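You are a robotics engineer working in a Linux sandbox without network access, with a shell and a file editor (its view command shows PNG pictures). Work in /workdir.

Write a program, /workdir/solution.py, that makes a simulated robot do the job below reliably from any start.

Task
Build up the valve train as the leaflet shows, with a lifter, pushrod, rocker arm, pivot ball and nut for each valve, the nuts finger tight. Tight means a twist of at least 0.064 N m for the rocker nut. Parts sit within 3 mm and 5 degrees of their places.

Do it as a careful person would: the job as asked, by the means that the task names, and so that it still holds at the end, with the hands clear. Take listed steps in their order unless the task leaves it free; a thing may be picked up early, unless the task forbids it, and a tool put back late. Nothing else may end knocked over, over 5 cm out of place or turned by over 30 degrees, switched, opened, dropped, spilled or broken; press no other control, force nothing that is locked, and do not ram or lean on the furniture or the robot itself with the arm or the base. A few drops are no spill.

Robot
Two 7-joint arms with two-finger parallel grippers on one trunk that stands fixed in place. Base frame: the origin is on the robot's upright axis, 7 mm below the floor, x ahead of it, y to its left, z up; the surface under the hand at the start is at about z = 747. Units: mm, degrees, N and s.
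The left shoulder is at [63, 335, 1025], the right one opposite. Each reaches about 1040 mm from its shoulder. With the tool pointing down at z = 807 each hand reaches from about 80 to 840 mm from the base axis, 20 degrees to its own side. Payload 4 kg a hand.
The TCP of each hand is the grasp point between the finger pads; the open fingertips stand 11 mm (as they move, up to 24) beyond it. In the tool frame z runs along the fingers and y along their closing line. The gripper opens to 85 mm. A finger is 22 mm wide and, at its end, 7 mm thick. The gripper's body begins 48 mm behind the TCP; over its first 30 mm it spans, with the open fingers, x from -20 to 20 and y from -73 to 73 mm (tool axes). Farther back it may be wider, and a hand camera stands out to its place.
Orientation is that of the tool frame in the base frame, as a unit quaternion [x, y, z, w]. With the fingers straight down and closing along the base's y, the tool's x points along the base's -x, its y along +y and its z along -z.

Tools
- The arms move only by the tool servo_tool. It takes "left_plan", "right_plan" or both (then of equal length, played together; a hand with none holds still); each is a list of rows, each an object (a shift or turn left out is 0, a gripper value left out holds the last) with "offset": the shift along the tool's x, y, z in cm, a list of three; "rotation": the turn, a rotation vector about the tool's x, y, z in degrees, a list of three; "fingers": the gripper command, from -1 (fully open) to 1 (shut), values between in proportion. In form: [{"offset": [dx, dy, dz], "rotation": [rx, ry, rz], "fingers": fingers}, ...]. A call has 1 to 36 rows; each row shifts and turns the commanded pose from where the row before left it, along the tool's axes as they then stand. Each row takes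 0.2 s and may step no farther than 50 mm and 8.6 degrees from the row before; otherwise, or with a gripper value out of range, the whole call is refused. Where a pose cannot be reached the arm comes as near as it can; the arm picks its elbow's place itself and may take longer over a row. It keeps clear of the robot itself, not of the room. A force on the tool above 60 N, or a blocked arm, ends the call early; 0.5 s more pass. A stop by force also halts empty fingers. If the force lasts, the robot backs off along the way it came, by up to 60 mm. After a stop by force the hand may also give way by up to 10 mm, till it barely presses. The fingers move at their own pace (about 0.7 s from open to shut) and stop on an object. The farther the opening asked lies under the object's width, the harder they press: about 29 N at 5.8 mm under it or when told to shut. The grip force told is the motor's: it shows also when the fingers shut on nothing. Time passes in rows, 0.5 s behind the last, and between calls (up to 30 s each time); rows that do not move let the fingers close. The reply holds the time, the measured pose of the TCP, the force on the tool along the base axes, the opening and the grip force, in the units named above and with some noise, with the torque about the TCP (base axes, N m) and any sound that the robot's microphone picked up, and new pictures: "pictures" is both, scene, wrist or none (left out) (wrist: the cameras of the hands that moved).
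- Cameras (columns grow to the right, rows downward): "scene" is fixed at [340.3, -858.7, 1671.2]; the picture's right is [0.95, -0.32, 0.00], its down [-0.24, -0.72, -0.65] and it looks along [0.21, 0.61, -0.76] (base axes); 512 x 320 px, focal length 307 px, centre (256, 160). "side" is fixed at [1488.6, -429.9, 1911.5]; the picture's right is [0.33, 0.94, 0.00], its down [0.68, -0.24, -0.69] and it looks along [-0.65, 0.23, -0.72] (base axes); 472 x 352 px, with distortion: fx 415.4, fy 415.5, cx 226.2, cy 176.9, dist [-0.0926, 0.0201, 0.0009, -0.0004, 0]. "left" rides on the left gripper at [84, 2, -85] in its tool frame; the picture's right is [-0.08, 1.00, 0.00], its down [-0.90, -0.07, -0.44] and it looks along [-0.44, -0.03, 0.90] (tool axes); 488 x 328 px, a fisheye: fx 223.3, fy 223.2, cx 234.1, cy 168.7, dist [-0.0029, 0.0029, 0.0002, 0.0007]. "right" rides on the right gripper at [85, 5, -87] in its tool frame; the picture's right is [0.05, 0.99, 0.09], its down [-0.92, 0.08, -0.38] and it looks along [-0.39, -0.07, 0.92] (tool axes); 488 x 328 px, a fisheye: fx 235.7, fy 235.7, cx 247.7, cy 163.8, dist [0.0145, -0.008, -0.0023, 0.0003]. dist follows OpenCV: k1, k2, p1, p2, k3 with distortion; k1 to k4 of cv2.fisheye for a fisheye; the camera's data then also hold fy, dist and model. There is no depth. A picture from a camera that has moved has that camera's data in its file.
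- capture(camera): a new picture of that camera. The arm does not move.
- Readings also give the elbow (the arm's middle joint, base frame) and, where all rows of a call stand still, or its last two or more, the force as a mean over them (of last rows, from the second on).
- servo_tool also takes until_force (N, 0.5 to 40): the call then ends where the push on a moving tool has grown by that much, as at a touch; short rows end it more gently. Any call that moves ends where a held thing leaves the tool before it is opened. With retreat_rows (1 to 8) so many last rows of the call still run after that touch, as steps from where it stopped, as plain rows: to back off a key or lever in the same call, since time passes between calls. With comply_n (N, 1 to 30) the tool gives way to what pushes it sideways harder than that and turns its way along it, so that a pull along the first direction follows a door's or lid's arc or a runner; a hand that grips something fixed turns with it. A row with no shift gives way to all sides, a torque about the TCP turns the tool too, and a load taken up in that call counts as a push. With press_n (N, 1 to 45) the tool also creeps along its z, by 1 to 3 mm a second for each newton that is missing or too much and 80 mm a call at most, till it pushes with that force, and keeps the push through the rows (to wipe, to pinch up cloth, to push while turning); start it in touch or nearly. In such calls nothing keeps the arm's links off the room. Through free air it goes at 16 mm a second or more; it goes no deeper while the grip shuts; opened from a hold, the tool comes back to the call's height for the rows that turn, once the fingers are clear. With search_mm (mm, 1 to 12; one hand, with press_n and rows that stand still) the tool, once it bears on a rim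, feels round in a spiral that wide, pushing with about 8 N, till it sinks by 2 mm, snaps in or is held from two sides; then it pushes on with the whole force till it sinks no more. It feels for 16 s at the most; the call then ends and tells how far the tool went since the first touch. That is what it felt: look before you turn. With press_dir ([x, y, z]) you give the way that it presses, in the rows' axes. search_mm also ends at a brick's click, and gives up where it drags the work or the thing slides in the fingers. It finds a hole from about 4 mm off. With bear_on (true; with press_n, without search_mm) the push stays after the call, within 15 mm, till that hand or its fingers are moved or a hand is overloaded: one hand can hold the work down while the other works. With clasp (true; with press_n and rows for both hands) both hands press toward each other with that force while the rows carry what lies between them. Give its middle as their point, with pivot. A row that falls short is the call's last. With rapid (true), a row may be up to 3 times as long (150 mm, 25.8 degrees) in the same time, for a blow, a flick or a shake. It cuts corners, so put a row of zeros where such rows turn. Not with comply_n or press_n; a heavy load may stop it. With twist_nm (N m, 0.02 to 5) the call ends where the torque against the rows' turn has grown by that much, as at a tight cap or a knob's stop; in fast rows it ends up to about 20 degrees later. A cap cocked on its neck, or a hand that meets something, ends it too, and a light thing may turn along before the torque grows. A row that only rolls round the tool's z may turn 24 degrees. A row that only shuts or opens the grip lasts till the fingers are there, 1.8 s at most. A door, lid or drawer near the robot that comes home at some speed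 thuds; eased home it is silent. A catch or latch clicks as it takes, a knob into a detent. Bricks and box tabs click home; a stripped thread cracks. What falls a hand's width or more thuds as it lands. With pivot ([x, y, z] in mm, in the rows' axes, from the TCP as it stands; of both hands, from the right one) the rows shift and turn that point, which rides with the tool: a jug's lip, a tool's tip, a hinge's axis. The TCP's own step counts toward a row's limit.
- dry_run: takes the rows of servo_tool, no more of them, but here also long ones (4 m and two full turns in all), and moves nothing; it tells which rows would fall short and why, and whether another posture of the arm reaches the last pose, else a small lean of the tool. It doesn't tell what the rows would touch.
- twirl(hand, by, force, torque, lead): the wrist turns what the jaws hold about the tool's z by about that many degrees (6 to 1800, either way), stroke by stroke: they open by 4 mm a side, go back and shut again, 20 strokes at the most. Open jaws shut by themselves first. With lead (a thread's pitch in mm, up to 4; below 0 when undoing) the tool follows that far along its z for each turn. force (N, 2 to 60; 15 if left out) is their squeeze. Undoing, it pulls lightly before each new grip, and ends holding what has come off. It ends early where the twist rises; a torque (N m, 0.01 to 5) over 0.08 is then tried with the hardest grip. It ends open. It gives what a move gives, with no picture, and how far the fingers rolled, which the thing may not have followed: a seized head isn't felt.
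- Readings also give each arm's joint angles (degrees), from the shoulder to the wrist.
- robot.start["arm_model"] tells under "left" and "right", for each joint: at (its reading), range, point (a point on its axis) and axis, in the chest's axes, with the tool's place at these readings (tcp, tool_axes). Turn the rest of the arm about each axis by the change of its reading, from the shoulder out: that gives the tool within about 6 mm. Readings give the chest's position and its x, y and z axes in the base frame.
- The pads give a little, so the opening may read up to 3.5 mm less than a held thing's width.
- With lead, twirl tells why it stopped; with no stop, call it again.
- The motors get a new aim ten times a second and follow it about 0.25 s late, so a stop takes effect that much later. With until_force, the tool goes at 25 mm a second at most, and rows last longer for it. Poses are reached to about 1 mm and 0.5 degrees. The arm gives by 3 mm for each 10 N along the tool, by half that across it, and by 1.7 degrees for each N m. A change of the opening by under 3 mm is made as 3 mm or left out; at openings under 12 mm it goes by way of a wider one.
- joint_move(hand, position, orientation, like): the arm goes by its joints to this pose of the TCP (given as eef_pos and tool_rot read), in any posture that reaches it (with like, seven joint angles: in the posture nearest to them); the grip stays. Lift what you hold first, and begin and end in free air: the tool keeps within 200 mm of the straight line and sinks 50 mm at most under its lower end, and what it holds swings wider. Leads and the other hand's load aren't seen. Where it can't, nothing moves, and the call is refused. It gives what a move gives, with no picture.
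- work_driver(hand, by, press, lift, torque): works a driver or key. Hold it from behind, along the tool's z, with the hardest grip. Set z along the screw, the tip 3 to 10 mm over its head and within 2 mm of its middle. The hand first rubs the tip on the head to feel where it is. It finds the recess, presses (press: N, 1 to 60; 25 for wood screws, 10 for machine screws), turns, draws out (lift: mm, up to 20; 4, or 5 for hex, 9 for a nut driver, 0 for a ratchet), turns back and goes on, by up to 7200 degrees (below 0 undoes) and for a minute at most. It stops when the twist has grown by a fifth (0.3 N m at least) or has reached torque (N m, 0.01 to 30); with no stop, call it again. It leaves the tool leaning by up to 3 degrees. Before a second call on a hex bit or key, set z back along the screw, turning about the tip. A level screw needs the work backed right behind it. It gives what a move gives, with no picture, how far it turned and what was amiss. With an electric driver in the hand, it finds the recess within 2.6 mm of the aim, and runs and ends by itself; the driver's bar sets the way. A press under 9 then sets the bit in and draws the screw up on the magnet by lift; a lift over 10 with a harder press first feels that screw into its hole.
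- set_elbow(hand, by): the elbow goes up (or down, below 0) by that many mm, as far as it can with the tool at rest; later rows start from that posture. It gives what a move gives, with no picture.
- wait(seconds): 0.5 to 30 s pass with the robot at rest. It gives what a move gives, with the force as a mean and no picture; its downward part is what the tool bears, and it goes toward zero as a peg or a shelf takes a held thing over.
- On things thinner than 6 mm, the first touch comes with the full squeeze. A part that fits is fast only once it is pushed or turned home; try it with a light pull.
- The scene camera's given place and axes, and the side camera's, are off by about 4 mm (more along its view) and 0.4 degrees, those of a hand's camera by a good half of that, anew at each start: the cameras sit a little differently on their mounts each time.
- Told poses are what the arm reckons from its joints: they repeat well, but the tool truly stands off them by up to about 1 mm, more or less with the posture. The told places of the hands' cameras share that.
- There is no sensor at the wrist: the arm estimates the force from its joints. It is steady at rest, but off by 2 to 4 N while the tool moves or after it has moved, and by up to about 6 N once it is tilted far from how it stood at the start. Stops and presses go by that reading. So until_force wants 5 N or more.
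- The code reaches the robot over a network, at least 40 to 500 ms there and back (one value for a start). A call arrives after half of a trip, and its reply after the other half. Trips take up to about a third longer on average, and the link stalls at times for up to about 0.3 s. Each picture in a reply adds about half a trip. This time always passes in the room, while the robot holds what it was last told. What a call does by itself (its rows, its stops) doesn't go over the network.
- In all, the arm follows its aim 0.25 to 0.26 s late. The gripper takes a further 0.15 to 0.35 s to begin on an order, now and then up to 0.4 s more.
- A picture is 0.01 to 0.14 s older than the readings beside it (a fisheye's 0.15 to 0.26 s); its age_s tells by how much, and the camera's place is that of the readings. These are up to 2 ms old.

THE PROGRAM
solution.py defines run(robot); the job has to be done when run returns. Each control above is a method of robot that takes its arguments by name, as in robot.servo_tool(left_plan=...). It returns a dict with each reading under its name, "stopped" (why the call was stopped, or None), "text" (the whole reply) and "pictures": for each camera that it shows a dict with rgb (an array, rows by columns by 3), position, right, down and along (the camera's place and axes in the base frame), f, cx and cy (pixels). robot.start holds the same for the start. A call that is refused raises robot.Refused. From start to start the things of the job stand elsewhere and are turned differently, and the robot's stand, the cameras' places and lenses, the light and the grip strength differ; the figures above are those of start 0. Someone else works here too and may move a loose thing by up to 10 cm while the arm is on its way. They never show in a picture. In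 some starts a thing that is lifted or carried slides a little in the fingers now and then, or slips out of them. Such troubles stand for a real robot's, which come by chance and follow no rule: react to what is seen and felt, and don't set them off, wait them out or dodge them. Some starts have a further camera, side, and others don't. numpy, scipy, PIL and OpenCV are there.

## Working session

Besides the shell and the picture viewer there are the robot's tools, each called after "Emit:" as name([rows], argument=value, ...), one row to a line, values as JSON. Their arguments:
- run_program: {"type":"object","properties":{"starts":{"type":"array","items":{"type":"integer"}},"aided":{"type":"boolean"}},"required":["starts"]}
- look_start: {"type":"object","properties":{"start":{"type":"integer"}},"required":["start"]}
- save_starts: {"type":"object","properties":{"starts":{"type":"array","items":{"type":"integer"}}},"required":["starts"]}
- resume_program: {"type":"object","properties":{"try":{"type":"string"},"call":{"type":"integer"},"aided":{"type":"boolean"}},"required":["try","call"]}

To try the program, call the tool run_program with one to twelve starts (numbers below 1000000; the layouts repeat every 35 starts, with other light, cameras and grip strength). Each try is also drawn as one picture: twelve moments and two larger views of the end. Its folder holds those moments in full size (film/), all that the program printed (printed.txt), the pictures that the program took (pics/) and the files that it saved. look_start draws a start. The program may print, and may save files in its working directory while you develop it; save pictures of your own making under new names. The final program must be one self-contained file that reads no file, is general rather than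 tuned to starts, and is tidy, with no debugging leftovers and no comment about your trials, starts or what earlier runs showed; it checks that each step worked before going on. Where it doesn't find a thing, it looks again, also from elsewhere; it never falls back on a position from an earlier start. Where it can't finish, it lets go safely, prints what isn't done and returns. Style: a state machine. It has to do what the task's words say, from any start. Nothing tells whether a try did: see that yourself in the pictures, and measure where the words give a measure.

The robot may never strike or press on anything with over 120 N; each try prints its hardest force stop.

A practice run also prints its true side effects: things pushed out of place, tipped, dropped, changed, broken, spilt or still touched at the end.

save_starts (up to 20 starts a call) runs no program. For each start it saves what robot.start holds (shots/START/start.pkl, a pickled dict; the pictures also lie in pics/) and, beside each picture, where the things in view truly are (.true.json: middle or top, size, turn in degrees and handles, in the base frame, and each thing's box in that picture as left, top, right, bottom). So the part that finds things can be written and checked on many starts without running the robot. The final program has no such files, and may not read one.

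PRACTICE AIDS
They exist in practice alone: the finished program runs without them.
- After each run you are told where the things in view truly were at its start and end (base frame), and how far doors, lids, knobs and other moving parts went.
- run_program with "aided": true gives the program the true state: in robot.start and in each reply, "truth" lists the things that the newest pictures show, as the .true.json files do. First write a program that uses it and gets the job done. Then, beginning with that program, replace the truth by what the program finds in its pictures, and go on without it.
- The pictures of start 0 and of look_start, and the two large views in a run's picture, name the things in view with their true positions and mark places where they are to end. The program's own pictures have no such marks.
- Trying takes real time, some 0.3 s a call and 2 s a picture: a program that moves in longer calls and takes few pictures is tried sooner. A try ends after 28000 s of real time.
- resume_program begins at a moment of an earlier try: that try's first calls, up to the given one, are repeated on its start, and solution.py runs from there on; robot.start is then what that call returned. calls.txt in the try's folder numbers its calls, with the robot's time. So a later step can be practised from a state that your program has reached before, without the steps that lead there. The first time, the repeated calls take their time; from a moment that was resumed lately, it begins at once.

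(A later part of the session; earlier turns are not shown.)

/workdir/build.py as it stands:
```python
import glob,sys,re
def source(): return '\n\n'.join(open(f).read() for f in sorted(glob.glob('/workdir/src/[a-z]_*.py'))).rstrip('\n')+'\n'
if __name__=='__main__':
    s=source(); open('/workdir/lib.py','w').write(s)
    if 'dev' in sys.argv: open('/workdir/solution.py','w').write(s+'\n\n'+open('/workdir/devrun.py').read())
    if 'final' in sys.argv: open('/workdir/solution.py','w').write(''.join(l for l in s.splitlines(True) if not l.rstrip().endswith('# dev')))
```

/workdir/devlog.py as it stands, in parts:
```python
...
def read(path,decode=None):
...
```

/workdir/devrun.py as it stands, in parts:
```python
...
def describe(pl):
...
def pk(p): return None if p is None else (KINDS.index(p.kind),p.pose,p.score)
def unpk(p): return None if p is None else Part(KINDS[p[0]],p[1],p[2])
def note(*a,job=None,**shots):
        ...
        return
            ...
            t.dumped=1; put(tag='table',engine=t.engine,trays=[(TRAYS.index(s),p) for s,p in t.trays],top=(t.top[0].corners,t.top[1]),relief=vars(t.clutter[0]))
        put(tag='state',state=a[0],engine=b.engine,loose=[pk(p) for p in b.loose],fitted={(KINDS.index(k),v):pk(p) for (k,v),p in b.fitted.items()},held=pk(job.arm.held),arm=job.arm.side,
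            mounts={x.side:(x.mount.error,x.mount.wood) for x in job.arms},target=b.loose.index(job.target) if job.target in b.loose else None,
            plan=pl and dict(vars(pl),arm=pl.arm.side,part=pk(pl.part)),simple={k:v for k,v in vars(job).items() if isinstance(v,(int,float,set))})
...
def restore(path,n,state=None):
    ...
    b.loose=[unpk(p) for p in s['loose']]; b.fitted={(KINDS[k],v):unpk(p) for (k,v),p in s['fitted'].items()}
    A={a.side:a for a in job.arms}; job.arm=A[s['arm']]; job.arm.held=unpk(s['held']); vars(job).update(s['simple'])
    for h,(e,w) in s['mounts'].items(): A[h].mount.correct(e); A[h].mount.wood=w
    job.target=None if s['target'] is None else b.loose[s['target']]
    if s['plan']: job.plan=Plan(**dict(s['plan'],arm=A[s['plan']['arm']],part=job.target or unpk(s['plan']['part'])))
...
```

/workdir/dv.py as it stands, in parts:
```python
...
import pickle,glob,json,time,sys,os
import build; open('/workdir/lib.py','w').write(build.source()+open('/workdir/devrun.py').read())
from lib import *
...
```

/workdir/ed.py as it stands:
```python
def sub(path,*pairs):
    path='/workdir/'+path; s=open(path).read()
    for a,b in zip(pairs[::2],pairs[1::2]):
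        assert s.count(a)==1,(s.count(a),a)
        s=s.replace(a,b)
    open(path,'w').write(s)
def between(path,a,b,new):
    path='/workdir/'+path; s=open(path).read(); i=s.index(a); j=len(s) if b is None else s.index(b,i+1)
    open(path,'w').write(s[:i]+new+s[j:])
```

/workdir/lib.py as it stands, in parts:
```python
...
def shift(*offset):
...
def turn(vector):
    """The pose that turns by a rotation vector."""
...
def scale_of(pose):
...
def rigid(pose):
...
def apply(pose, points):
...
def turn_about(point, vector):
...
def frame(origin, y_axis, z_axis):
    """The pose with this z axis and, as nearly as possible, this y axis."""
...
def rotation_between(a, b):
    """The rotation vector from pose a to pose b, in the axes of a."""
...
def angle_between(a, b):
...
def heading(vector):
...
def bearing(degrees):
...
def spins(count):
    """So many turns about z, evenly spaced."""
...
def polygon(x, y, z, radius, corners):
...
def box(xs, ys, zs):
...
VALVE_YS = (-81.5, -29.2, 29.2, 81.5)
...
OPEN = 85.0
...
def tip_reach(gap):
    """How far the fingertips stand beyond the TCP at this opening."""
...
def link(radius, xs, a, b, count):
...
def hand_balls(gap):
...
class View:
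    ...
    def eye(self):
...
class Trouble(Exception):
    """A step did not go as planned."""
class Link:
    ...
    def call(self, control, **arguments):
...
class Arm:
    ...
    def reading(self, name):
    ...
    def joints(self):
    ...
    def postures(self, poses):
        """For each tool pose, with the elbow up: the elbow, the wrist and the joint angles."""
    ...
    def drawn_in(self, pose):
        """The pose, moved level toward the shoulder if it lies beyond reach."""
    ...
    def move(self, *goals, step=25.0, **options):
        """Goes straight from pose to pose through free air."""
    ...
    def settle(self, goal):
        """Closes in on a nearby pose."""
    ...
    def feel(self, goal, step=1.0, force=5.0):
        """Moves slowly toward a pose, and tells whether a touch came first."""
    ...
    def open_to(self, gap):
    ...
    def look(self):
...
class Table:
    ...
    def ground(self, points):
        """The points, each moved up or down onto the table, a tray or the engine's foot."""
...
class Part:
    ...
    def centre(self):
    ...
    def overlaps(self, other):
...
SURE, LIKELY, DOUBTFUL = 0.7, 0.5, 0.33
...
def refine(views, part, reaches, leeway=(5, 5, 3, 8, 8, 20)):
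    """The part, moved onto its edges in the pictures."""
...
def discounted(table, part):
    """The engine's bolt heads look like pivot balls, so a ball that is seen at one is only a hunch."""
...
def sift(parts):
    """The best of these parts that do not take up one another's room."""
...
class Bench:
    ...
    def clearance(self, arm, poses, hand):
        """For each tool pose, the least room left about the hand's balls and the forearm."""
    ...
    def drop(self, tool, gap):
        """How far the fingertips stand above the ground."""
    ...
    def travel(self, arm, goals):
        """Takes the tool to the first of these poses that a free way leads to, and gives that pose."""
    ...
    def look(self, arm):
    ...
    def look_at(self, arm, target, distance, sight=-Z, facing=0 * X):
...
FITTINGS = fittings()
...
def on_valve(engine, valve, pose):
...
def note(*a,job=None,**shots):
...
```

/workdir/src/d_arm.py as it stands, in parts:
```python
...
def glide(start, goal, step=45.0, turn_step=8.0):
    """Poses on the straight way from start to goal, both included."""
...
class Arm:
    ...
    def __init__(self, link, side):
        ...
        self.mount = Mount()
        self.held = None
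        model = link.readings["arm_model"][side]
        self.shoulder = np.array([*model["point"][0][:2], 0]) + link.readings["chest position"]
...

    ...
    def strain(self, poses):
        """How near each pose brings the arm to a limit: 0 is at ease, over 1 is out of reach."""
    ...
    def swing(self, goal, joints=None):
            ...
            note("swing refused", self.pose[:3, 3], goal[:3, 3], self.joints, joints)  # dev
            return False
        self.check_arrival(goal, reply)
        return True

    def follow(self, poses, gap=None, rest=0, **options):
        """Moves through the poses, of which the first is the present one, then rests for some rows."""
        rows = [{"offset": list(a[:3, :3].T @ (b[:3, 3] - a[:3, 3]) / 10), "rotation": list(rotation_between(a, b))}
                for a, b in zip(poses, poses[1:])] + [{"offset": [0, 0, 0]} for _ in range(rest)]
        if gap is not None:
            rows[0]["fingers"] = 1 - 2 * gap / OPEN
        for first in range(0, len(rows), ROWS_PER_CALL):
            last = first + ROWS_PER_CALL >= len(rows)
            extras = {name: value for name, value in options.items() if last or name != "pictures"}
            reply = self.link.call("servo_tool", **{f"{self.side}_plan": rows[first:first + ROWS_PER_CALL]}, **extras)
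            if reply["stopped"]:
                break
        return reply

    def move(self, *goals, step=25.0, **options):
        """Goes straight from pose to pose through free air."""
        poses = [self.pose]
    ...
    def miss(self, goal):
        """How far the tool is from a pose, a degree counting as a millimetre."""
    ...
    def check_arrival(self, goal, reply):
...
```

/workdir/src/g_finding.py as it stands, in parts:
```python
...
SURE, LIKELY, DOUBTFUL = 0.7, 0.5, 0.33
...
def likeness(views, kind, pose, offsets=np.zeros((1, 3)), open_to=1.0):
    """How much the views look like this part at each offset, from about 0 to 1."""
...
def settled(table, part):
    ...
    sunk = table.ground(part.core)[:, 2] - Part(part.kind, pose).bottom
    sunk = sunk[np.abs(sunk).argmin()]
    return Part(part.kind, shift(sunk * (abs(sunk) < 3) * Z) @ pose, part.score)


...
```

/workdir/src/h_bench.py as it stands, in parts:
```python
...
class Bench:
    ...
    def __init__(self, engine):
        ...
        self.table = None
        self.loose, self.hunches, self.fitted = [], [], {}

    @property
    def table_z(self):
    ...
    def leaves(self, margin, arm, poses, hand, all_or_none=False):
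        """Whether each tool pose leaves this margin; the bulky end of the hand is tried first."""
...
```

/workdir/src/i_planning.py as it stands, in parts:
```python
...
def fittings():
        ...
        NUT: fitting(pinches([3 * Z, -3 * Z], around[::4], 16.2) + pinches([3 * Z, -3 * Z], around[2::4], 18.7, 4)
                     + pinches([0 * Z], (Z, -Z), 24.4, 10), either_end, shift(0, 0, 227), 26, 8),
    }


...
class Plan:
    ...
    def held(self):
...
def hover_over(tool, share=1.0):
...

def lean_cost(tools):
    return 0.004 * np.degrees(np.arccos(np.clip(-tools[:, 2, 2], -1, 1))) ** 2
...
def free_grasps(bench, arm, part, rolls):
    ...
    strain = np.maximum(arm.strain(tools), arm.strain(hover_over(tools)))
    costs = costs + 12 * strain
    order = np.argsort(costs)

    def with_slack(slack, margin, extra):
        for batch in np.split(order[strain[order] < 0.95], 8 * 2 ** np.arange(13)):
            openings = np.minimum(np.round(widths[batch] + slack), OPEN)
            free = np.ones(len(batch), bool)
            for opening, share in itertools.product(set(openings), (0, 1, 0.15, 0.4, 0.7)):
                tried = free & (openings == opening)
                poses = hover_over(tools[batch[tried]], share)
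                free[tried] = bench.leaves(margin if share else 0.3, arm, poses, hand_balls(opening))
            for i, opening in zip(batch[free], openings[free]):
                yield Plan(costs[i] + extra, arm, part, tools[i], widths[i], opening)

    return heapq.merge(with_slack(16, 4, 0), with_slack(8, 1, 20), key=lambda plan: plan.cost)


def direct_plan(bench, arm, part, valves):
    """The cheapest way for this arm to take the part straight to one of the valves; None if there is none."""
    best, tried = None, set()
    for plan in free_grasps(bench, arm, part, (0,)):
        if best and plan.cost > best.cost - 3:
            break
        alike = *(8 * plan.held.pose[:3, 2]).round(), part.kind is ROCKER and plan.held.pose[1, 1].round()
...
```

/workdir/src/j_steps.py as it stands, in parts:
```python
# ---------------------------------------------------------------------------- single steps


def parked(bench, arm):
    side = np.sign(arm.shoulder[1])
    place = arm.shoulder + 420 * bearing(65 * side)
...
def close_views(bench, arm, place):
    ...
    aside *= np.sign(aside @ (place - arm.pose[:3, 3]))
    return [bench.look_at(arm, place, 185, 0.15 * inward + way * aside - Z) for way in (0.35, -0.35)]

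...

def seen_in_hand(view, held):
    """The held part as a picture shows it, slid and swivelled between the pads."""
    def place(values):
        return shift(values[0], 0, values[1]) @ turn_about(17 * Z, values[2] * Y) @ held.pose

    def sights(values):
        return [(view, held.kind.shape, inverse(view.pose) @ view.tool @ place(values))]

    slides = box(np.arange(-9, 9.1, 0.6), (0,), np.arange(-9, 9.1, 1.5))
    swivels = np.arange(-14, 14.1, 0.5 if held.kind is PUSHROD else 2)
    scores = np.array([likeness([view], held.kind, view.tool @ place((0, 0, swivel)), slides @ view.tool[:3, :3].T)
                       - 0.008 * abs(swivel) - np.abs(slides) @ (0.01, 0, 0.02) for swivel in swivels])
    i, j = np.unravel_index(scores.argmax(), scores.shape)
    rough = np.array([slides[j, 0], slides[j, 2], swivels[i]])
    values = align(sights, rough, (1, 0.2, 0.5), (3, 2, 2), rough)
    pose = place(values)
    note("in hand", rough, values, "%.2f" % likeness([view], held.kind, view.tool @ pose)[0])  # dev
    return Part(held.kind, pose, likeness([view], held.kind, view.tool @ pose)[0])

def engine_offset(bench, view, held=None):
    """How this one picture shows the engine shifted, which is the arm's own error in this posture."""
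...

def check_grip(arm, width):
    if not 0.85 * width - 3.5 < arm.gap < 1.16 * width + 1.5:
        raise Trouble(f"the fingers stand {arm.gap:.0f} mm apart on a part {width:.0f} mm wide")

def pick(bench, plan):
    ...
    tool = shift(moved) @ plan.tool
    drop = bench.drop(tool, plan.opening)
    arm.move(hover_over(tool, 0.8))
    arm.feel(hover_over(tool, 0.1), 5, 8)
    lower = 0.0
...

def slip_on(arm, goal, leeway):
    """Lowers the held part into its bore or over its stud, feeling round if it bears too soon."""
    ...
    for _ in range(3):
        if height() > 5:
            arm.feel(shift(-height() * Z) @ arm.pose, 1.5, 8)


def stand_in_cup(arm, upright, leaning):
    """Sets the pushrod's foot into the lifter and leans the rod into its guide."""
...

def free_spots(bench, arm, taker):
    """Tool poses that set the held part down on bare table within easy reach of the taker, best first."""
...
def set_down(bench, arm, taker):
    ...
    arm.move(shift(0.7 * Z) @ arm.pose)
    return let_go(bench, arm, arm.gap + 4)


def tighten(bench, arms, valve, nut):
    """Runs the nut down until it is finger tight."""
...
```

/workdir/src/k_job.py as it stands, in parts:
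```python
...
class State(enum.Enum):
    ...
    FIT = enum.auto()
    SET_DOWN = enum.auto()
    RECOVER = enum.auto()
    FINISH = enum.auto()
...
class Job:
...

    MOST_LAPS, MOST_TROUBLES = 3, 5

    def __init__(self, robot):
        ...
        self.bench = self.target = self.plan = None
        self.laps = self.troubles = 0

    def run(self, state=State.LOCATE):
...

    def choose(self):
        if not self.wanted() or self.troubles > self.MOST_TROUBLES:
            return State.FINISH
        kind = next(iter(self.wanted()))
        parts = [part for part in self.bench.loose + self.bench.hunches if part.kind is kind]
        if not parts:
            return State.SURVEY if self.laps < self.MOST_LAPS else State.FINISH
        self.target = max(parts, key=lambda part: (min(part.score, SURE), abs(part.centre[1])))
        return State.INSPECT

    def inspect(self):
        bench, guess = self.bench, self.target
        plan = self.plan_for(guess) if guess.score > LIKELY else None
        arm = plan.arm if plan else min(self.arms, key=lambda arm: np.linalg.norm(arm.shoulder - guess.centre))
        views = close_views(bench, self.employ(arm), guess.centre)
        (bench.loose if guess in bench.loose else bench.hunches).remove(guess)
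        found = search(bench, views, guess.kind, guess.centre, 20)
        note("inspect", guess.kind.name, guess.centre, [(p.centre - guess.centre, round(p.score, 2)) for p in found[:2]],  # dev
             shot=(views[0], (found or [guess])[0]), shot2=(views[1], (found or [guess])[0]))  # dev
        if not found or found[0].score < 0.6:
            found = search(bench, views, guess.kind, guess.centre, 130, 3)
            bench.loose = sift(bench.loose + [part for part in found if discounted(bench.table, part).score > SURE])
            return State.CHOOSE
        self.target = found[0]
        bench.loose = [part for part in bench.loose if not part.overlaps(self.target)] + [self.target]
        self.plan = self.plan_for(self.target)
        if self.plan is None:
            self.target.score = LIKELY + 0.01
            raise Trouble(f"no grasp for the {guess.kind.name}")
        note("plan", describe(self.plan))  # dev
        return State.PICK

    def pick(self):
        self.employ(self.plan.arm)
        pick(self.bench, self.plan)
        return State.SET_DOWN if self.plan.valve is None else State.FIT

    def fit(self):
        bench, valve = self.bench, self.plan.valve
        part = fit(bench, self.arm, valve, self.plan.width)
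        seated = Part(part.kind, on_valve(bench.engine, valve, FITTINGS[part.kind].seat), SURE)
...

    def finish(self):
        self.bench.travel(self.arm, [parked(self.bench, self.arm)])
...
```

```bash
cd /workdir && cat > /tmp/e.py <<'E'
import sys; sys.path.insert(0,'/workdir')
from ed import *
sub('src/d_arm.py',
'''        self.held = None
        model''','''        self.held = self.unreached = None
        model''',
'''            return False
        self.check_arrival(goal, reply)''','''            return False
        self.unreached = None
        self.check_arrival(goal, reply)''',
'''then rests for some rows."""
''','''then rests for some rows.

        Rows count from the pose last asked for, so one that the arm did not reach is taken back first.
        """
        if len(poses) and self.unreached is not None:
            poses = [*glide(self.unreached, poses[0])[:-1], *poses]
''',
'''            if reply["stopped"]:
                break
        return reply''','''            if reply["stopped"]:
                self.unreached = None
                return reply
        if len(poses):
            self.unreached = poses[-1] if self.miss(poses[-1]) > 3 else None
        return reply''')
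sub('src/h_bench.py',
'''        self.loose, self.hunches, self.fitted = [], [], {}
''','''        self.loose, self.hunches, self.fitted = [], [], {}
        self.fingerprints = []
''')
sub('src/i_planning.py',
'''either_end, shift(0, 0, 227), 26, 8),''','''either_end, shift(0, 0, 227), 28, 10),''',
'''def lean_cost(tools):''','''def fingertips(tools, gaps):
    """For each tool pose and opening, the middles of both fingertips."""
    middles = tools[..., :3, 3] + tip_reach(gaps)[..., None] * tools[..., :3, 2]
    return np.array([middles + side * gaps[..., None] * tools[..., :3, 1] for side in (-0.5, 0.5)])


def lean_cost(tools):''')
between('src/i_planning.py','''    costs = costs + 12 * strain
    order = np.argsort(costs)

    def with_slack''','def direct_plan','''
    def with_slack(slack, margin, extra):
        openings = np.minimum(np.round(widths + slack), OPEN)
        tips = fingertips(tools, openings)
        repeats = sum(np.exp(-((tips - spot) ** 2).sum(-1) / 15).sum(0) for spot in bench.fingerprints)
        totals = costs + extra + 12 * strain + 25 * repeats
        order = np.argsort(totals)
        trials = [(shift((margin + 1) * way), 0, 0.3) for way in polygon(0, 0, 0, 1, 5)]
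        trials += [(np.eye(4), share, margin) for share in (1, 0.15, 0.4, 0.7)]
        for batch in np.split(order[strain[order] < 0.95], 8 * 2 ** np.arange(13)):
            free = np.ones(len(batch), bool)
            for opening, (error, share, room) in itertools.product(set(openings[batch]), trials):
                tried = free & (openings[batch] == opening)
                free[tried] = bench.leaves(room, arm, error @ hover_over(tools[batch[tried]], share), hand_balls(opening))
            yield from (Plan(totals[i], arm, part, tools[i], widths[i], openings[i]) for i in batch[free])

    return heapq.merge(with_slack(16, 4, 0), with_slack(8, 3, 12), with_slack(7, 0.5, 35), key=lambda plan: plan.cost)


''')
sub('src/g_finding.py','''    sunk = sunk[np.abs(sunk).argmin()]
    return Part(part.kind, shift(sunk * (abs(sunk) < 3) * Z) @ pose, part.score)''',
'''    sunk = sunk[np.abs(sunk).argmin()]
    return Part(part.kind, shift(sunk * (sunk > -3) * Z) @ pose, part.score)''')
sub('src/j_steps.py','''0.15 * inward + way * aside - Z) for way in (0.35, -0.35)]''','''0.33 * (inward + way * aside) - Z) for way in (1, -1)]''')
between('src/j_steps.py','def seen_in_hand','def engine_offset','''def seen_in_hand(view, held):
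    """The held part, slid and swivelled between the pads if a picture clearly shows it so."""
    def swivelled(angle):
        return turn_about(17 * Z, angle * Y) @ held.pose

    play = 1.0 if held.kind is PUSHROD else 2.5
    slides = box(np.arange(-9, 9.1, 0.6), (0,), np.arange(-9, 9.1, 1.5))
    swivels = np.arange(-15, 15.1, play / 2)
    scores = np.array([likeness([view], held.kind, view.tool @ swivelled(angle), slides @ view.tool[:3, :3].T)
                       for angle in swivels])
    change = np.hypot(np.linalg.norm(slides, axis=1), swivels[:, None] / play)
    i, j = np.unravel_index((scores - np.minimum(0.12 * change ** 2, 0.25 + 0.02 * change)).argmax(), scores.shape)
    note("in hand", slides[j, ::2], swivels[i], "%.2f" % scores[i, j])  # dev
    return Part(held.kind, shift(slides[j]) @ swivelled(swivels[i]), scores[i, j]) if scores[i, j] > SURE else held


''')
E
python /tmp/e.py && python t20.py 17:7,17:12,17:4,17:25 '' 1.55
```

```text
17:7 600 nut null [+nan +nan +nan] 0.65 est [+nan +nan +nan] 0.72 tilt None 0 1
17:7 645 nut null [+nan +nan +nan] 0.81 est [+nan +nan +nan] 0.91 tilt None 0 1
17:7 188 pus null [-3.1 +0.0 +1.6] 0.35 est [+1.6 +0.0 +9.0] 1.29 tilt 4 4 2
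17:7 343 pus null [+0.8 +0.2 -1.8] 0.77 est [+1.0 +0.2 -1.4] 1.06 tilt 5 4 5
17:4 185 pus null [+3.7 -0.7 -0.7] 0.69 est [+3.1 -0.7 -0.7] 0.79 tilt 5 4 4
17:4 214 pus null [+2.8 -0.3 -1.5] 0.52 est [+1.1 -0.3 -3.0] 0.95 tilt 4 4 5
17:4 251 pus null [+2.9 -0.1 -0.8] 0.44 est [-0.5 -0.1 +2.1] 0.82 tilt 5 4 5
17:4 280 pus null [+3.6 -0.8 -1.4] 0.73 est [+4.2 -0.8 -1.4] 0.79 tilt 5 4 4
17:25 184 pus null [-1.6 -0.2 -0.7] 0.59 est [-2.3 -0.2 -2.3] 1.00 tilt 4 4 3
17:25 256 pus null [-4.7 +0.2 +0.4] 0.21 est [-10.4  +0.2  -0.9] 0.84 tilt 4 4 5
17:25 286 pus null [+3.4 -0.2 -1.2] 0.27 est [-1.0 -0.2 -5.8] 1.04 tilt 4 4 4
17:7 424 roc null [-2.1 +0.3 -0.6] 0.61 est [-0.2 +0.3 -0.3] 1.24 tilt 9 0 5
17:12 302 roc null [-0.6 +0.3 +1.8] 1.08 est [-1.2 +0.3 +1.8] 1.25 tilt 5 0 0
17:12 361 roc null [+0.6 +0.2 +2.0] 0.73 est [-0.0 +0.2 +2.0] 0.94 tilt 1 0 0
```

```bash
cd /workdir && cat > /tmp/e.py <<'E'
import sys; sys.path.insert(0,'/workdir')
from ed import *
sub('src/j_steps.py',
'''    play = 1.0 if held.kind is PUSHROD else 2.5
    slides = box(np.arange(-9, 9.1, 0.6), (0,), np.arange(-9, 9.1, 1.5))
''','''    play, travel = (1.0, 0) if held.kind is PUSHROD else (2.5, 9)
    slides = box(np.arange(-travel, travel + 0.1, 0.6), (0,), np.arange(-travel, travel + 0.1, 1.5))
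''',
'''    drop = bench.drop(tool, plan.opening)
''','''    drop = bench.drop(tool, plan.opening)
    bench.fingerprints += list(fingertips(plan.tool, plan.opening))
''')
between('src/j_steps.py','def stand_in_cup','def free_spots','''def stand_in_cup(arm, above, upright, leaning):
    """Feels the pushrod's foot into the lifter's cup and leans the rod into its guide."""
    for aside in 0, 7, -7, 14, -14:
        error = shift(aside * bearing(heading(above[:3, 1]) + 90))
        if aside:
            arm.move(shift((above - arm.pose)[2, 3] * Z) @ arm.pose, error @ above, step=8)
        touched = arm.feel(error @ shift(-10 * Z) @ upright, 1.5)
        height = arm.pose[2, 3] - upright[2, 3]
        note("foot", touched, arm.pose[:3, 3] - upright[:3, 3], arm.reading("contact_force"))  # dev
        if touched and abs(height) < 5:
            arm.move(shift(Z) @ arm.pose, shift(height * Z) @ leaning, step=4)
            return
    raise Trouble("the pushrod's foot missed the lifter's cup")


def back_off(bench, arm):
    """Draws the hand up or back, whichever leaves more room."""
    ways = [arm.drawn_in(pose) for pose in (shift(30 * Z) @ arm.pose, arm.pose @ shift(0, 0, -30))]
    rooms = [bench.clearance(arm, glide(arm.pose, way, 8)[1:], hand_balls(round(arm.gap))).min() for way in ways]
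    arm.move(ways[np.minimum(rooms, 3).argmax()], step=10)


def let_go(arm, width):
    """Opens the fingers; gives the part as it was last held."""
    part = Part(arm.held.kind, arm.pose @ arm.held.pose, SURE)
    arm.open_to(width + 10)
    arm.held = None
    return part


def fit(bench, arm, valve, width):
    """Puts the held part in its place, and gives it as it was last held."""
    kind = arm.held.kind
    tools = bring(bench, arm, valve, width)
    if kind is PUSHROD:
        stand_in_cup(arm, *tools)
    else:
        beyond, leeway = {LIFTER: (0, 19), ROCKER: (3, 11), BALL: (0, 3), NUT: (4, 7.5)}[kind]
        slip_on(arm, shift(-beyond * Z) @ tools[1], beyond, leeway)
    return let_go(arm, width)


def seat_views(bench, arm, part):
    """Pictures of a part on the engine: from where the hand is, then from ever better places."""
    yield bench.look(arm)
    for side in 0.3, -0.3:
        yield bench.look_at(arm, part.centre, 200, rigid(bench.engine)[:3, :3] @ (0.6, side, -1))


def seen_in_place(view, part):
    """Whether the picture shows the part just where it should be."""
    turns = spins(24)[:4] if part.kind is NUT else spins(1)
    fits = [refine([view], Part(part.kind, part.pose @ spin), (3, 2), (1, 1, 1, 1, 1, 3)) for spin in turns]
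    seen = max(fits, key=lambda fitted: fitted.score)
    note("seated", "%.2f" % seen.score, seen.centre - part.centre, rotation_between(part.pose, seen.pose), shot=(view, part))  # dev
    return seen.score > LIKELY and np.linalg.norm(seen.centre - part.centre) < 4


''')
sub('src/j_steps.py','def slip_on(arm, goal, leeway):','def slip_on(arm, goal, beyond, leeway):',
'''        if height() > 5:
            arm.feel''','''        if height() > beyond + 3:
            arm.feel''',
'''    return let_go(bench, arm, arm.gap + 4)''','''    return let_go(arm, arm.gap + 4)''')
between('src/j_steps.py','def tighten',None,'''def nut_grips(bench, arm, valve, nut):
    """Tool poses from which this arm can turn the nut, each with its cost, best first."""
    grip = frame(apply(bench.engine, (0, VALVE_YS[valve], 240)), nut.pose[:3, 0], -Z) @ spins(6)
    hinge = bearing(heading(grip[0, :3, 3] - arm.shoulder) - 90)
    leans = np.repeat(np.arange(9), len(grip))
    grips = np.concatenate([turn_about(grip[0, :3, 3], lean * hinge) @ grip for lean in range(9)]) @ shift(-17 * Z)
    strain, rolls = arm.strain(grips @ shift(-20 * Z)), np.abs(arm.postures(grips)[2][:, 6])
    costs = 20 * strain + 4 * leans + 0.1 * rolls
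    return [(costs[i], grips[i]) for i in np.argsort(costs) if strain[i] < 1.05 and rolls[i] < 60]


def tighten(bench, arm, valve, grip):
    """Runs the nut down until it is finger tight, and feels whether it has gone all the way."""
    scale = scale_of(bench.engine)
    arm.open_to(30 * scale)
    bench.travel(arm, [grip @ shift(-22 * Z)])
    view = arm.look()
    offset = engine_offset(bench, view)
    note("over nut", shot=(view, bench.fitted[NUT, valve], offset @ bench.engine))  # dev
    grip = offset @ grip
    arm.settle(grip @ shift(-20 * Z))
    if arm.feel(grip, 4, 8):
        raise Trouble("the fingers met something on their way round the nut")
    arm.settle(grip)
    for _ in range(6):
        reply = arm.link.call("twirl", hand=arm.side, by=720, lead=THREAD_PITCH * scale, torque=FINGER_TIGHT)
        note("twirl", reply["fingers rolled"], arm.pose[:3, 3] - grip[:3, 3], arm.joints.round(), reply["stopped"])  # dev
        if reply["stopped"]:
            break
    arm.move(arm.pose @ shift(-22 * Z), step=10)
    if "torque asked for" not in str(reply["stopped"]):
        raise Trouble(f"the nut did not come tight: {reply['stopped']}")
    arm.open_to(0)
    touched = arm.feel(arm.pose @ shift(13 * Z))
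    proud = apply(arm.pose, tip_reach(0) * Z)[2] - apply(bench.engine @ FITTINGS[NUT].seat, NUT.shape.high)[2]
    note("nut top", touched, "%.1f" % proud)  # dev
    arm.move(arm.pose @ shift(-12 * Z), step=10)
    if not touched or abs(proud) > 3.5:
        raise Trouble("the nut came tight before it was down")
''')
sub('src/j_steps.py','''single steps

''','''single steps

THREAD_PITCH, FINGER_TIGHT = 1.5, 0.11

''')
sub('src/k_job.py','''    SET_DOWN = enum.auto()
''','''    VERIFY = enum.auto()
    TIGHTEN = enum.auto()
    SET_DOWN = enum.auto()
''','MOST_LAPS, MOST_TROUBLES = 3, 5','MOST_LAPS, MOST_TROUBLES = 3, 8',
'''        self.laps = self.troubles = 0
''','''        self.laps = self.troubles = self.fit_tries = 0
        self.slack_nuts = set()
''')
between('src/k_job.py','    def choose','    def finish','''    def choose(self):
        if self.troubles > self.MOST_TROUBLES or not (self.wanted() or self.slack_nuts):
            return State.FINISH
        if self.slack_nuts:
            return State.TIGHTEN
        kind = next(iter(self.wanted()))
        parts = [part for part in self.bench.loose + self.bench.hunches if part.kind is kind]
        if not parts:
            return State.SURVEY if self.laps < self.MOST_LAPS else State.FINISH
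        self.target = max(parts, key=lambda part: (min(part.score, SURE), part is self.target, abs(part.centre[1])))
        return State.INSPECT

    def inspect(self):
        bench, guess = self.bench, self.target
        plan = self.plan_for(guess) if guess in bench.loose else None
        arm = plan.arm if plan else min(self.arms, key=lambda arm: np.linalg.norm(arm.shoulder - guess.centre))
        try:
            views = close_views(bench, self.employ(arm), guess.centre)
        finally:
            (bench.loose if guess in bench.loose else bench.hunches).remove(guess)
        found = search(bench, views, guess.kind, guess.centre, 20)
        note("inspect", guess.kind.name, guess.centre, [(p.centre - guess.centre, round(p.score, 2)) for p in found[:2]],  # dev
             shot=(views[0], (found or [guess])[0]), shot2=(views[1], (found or [guess])[0]))  # dev
        if not found or found[0].score < 0.6:
            found = search(bench, views, guess.kind, guess.centre, 130, 3)
            bench.loose = sift(bench.loose + [part for part in found if discounted(bench.table, part).score > SURE])
            note("wide", [(p.centre, round(p.score, 2)) for p in found])  # dev
            return State.CHOOSE
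        self.target = found[0]
        bench.loose = [part for part in bench.loose if not part.overlaps(self.target)] + [self.target]
        self.plan = self.plan_for(self.target)
        if self.plan is None:
            self.target.score = min(guess.score, SURE) - 0.1
            raise Trouble(f"no grasp for the {guess.kind.name}")
        note("plan", describe(self.plan))  # dev
        return State.PICK

    def pick(self):
        self.employ(self.plan.arm)
        self.fit_tries = 0
        pick(self.bench, self.plan)
        return State.SET_DOWN if self.plan.valve is None else State.FIT

    def fit(self):
        self.fit_tries += 1
        part = fit(self.bench, self.arm, self.plan.valve, self.plan.width)
        ways = FITTINGS[part.kind]
        pose = on_valve(self.bench.engine, self.plan.valve, ways.stations[-1] if part.kind is NUT else ways.seat)
        if part.kind is NUT:
            pose = pose @ turn((heading(part.pose[:3, 0]) - heading(pose[:3, 0])) * Z)
            self.slack_nuts.add(self.plan.valve)
        self.target = self.bench.fitted[part.kind, self.plan.valve] = Part(part.kind, pose, SURE)
        return State.VERIFY

    def verify(self):
        part = self.target
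        back_off(self.bench, self.arm)
        if not any(seen_in_place(view, part) for view in seat_views(self.bench, self.arm, part)):
            del self.bench.fitted[part.kind, self.plan.valve]
            self.slack_nuts.discard(self.plan.valve)
            self.lose(part)
            raise Trouble(f"the {part.kind.name} is not in its place")
        return State.CHOOSE

    def tighten(self):
        valve = min(self.slack_nuts)
        grips = [(cost + 10 * (arm is not self.arm), arm, grip) for arm in self.arms
                 for cost, grip in nut_grips(self.bench, arm, valve, self.bench.fitted[NUT, valve])]
        if not grips:
            raise Trouble("no hand can reach the nut from above")
        _, arm, grip = min(grips, key=lambda choice: choice[0])
        note("lean %.0f" % angle_between(grip[:3, 2], -Z), arm.side)  # dev
        tighten(self.bench, self.employ(arm), valve, grip)
        self.slack_nuts.remove(valve)
        self.bench.fitted[NUT, valve].pose = on_valve(self.bench.engine, valve, FITTINGS[NUT].seat)
        return State.CHOOSE

    def set_down(self):
        kind = self.arm.held.kind
        seats = [on_valve(self.bench.engine, valve, FITTINGS[kind].seat)[:3, 3] for valve in self.open_valves(kind)]
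        taker = min(self.arms, key=lambda arm: np.linalg.norm(seats - arm.shoulder, axis=1).min())
        self.target = set_down(self.bench, self.arm, taker)
        self.bench.loose.append(self.target)
        back_off(self.bench, self.arm)
        return State.CHOOSE

    def lose(self, part):
        """Notes that a part is to be sought on the ground below where it last was."""
        self.target = Part(part.kind, shift(self.bench.table.ground([part.centre])), SURE)
        self.bench.hunches.append(self.target)

    def recover(self):
        arm = self.arm
        if arm.held:
            arm.open_to(0)
            if not grips_width(arm, self.plan.width):
                self.lose(let_go(arm, max(arm.gap, self.plan.width)))
        back_off(self.bench, arm)
        if arm.held:
            return State.FIT if self.plan.valve is not None and self.fit_tries < 2 else State.SET_DOWN
        return State.CHOOSE

''')
sub('src/j_steps.py','''def check_grip(arm, width):
    if not 0.85 * width - 3.5 < arm.gap < 1.16 * width + 1.5:
''','''def grips_width(arm, width):
    return 0.85 * width - 3.5 < arm.gap < 1.16 * width + 1.5


def check_grip(arm, width):
    if not grips_width(arm, width):
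''')
sub('devrun.py','''loose=[pk(p) for p in b.loose],''','''loose=[pk(p) for p in b.loose],hunches=[pk(p) for p in b.hunches],prints=b.fingerprints,''',
'''target=b.loose.index(job.target) if job.target in b.loose else None''','''target=every(b).index(job.target) if job.target in every(b) else None''',
'''    A={a.side''','''    b.hunches=[unpk(p) for p in s.get('hunches',[])]; b.fingerprints=s.get('prints',[])
    A={a.side''','''else b.loose[s['target']]''','''else every(b)[s['target']]''',
'def unpk(p)','def every(b): return b.loose+b.hunches+list(b.fitted.values())\ndef unpk(p)')
E
python /tmp/e.py && time python t16.py | cut -c1-170 | grep -v "^   (" 
```

```text
0 roc [ 208. -286.    9.] s0.82 tilt0 | - ; - | - ; r c25 p+12 r12 w28 o16 vNone | 0.3s
1 roc [   5. -150.   18.] s1.03 tilt3 | - ; - | l c78 p+46 r-8 w4 o6 vNone ; r c65 p+0 r-20 w29 o7 vNone | 9.4s
2 roc [ 35. 130.  18.] s1.03 tilt3 | - ; - | l c77 p+0 r27 w6 o16 vNone ; r c88 p-33 r-27 w6 o16 vNone | 11.2s
2 piv [-78. 134.  14.] s0.77 tilt179 | - ; - | l c228 p-30 r-0 w18 o15 vNone ; r c228 p+30 r0 w18 o15 vNone | 3.6s
5 roc [-111.  -60.    9.] s1.12 tilt0 | - ; - | l c32 p+5 r-0 w2 o15 vNone ; r c32 p+5 r-0 w2 o15 vNone | 12.3s
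6 nut [-87. 126.  16.] s0.58 tilt90 | - ; - | l c11 p-10 r-0 w26 o16 vNone ; r c47 p+19 r12 w27 o15 vNone | 6.2s
7 nut [-138. -188.    8.] s0.90 tilt90 | l c91 p+60 r0 w20 o7 v1 ; - | l c43 p+16 r-12 w28 o16 vNone ; r c43 p-16 r12 w28 o16 vNone | 7.6s
8 piv [-78. 134.  14.] s0.80 tilt179 | - ; - | l c221 p-35 r0 w20 o16 vNone ; r c221 p-35 r0 w20 o16 vNone | 2.9s
8 nut [-108.   65.    8.] s1.06 tilt90 | - ; - | l c25 p+0 r-0 w25 o16 vNone ; r c27 p+0 r-0 w25 o16 vNone | 5.8s
9 roc [-113. -144.   15.] s0.50 tilt85 | - ; - | l c48 p+21 r-8 w21 o16 vNone ; r c48 p+0 r20 w22 o15 vNone | 13.1s
11 roc [-108.   28.   11.] s1.03 tilt7 | - ; - | l c33 p-25 r-5 w4 o15 vNone ; r c41 p-25 r-5 w4 o15 vNone | 11.5s
11 piv [-78. 134.  14.] s0.70 tilt179 | - ; - | l c220 p-35 r0 w20 o15 vNone ; r c225 p-30 r0 w20 o15 vNone | 3.8s
11 piv [ 69. 134.  14.] s0.63 tilt179 | - ; - | - ; - | 2.0s
12 piv [-78. 133.  14.] s0.89 tilt179 | - ; - | l c225 p+35 r0 w19 o15 vNone ; r c222 p-35 r-0 w19 o15 vNone | 3.3s
13 lif [ 87. 326.  25.] s1.01 tilt0 | - ; - | l c7 p+5 r0 w22 o15 vNone ; - | 2.8s
13 roc [ 200. -194.   10.] s0.95 tilt2 | - ; - | - ; r c38 p+26 r-26 w31 o16 vNone | 0.3s
13 piv [ -78. -133.   14.] s0.78 tilt179 | - ; - | - ; r c220 p-35 r0 w20 o15 vNone | 2.9s
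17 roc [  14. -133.   18.] s1.13 tilt4 | - ; - | l c65 p+48 r-28 w6 o15 vNone ; r c57 p+28 r-28 w6 o15 vNone | 12.0s
17 piv [-78. 134.  14.] s0.86 tilt179 | - ; - | l c225 p-30 r0 w21 o16 vNone ; r c225 p-30 r0 w21 o16 vNone | 5.1s
17 nut [ -70. -378.    8.] s0.79 tilt89 | l c70 p-40 r-0 w20 o7 v1 ; r c84 p-40 r0 w20 o7 v1 | l c59 p+35 r0 w20 o7 vNone ; r c43 p+16 r12 w28 o16 vNone | 2.7s
21 nut [  68. -273.    8.] s1.01 tilt89 | l c84 p+30 r0 w19 o7 v1 ; r c69 p+30 r0 w19 o7 v3 | l c56 p+35 r0 w19 o8 vNone ; r c12 p+10 r-0 w24 o15 vNone | 3.7s
21 nut [-107.   16.   10.] s0.80 tilt83 | l c67 p-21 r-7 w19 o16 v0 ; - | l c37 p-12 r-7 w19 o16 vNone ; r c62 p+21 r-19 w21 o8 vNone | 9.7s
30 nut [ 83. -95.  16.] s0.70 tilt89 | - ; - | - ; - | 1.3s
30 nut [  18. -128.   16.] s0.61 tilt89 | - ; - | - ; - | 1.6s
32 roc [99. 24. 12.] s1.08 tilt13 | - ; - | l c58 p+27 r25 w4 o15 vNone ; r c63 p-42 r13 w2 o15 vNone | 4.8s
34 roc [-106.   99.   11.] s0.91 tilt6 | - ; - | l c27 p+5 r-5 w30 o15 vNone ; r c27 p-5 r5 w30 o15 vNone | 5.1s
34 piv [77. 39. 14.] s0.96 tilt0 | - ; - | - ; - | 4.7s
real	6m50.608s
user	13m12.192s
sys	0m1.222s
```

```bash
cd /workdir && python build.py dev && python -c "import ast;ast.parse(open('solution.py').read())"
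```

```text
(no output)
```

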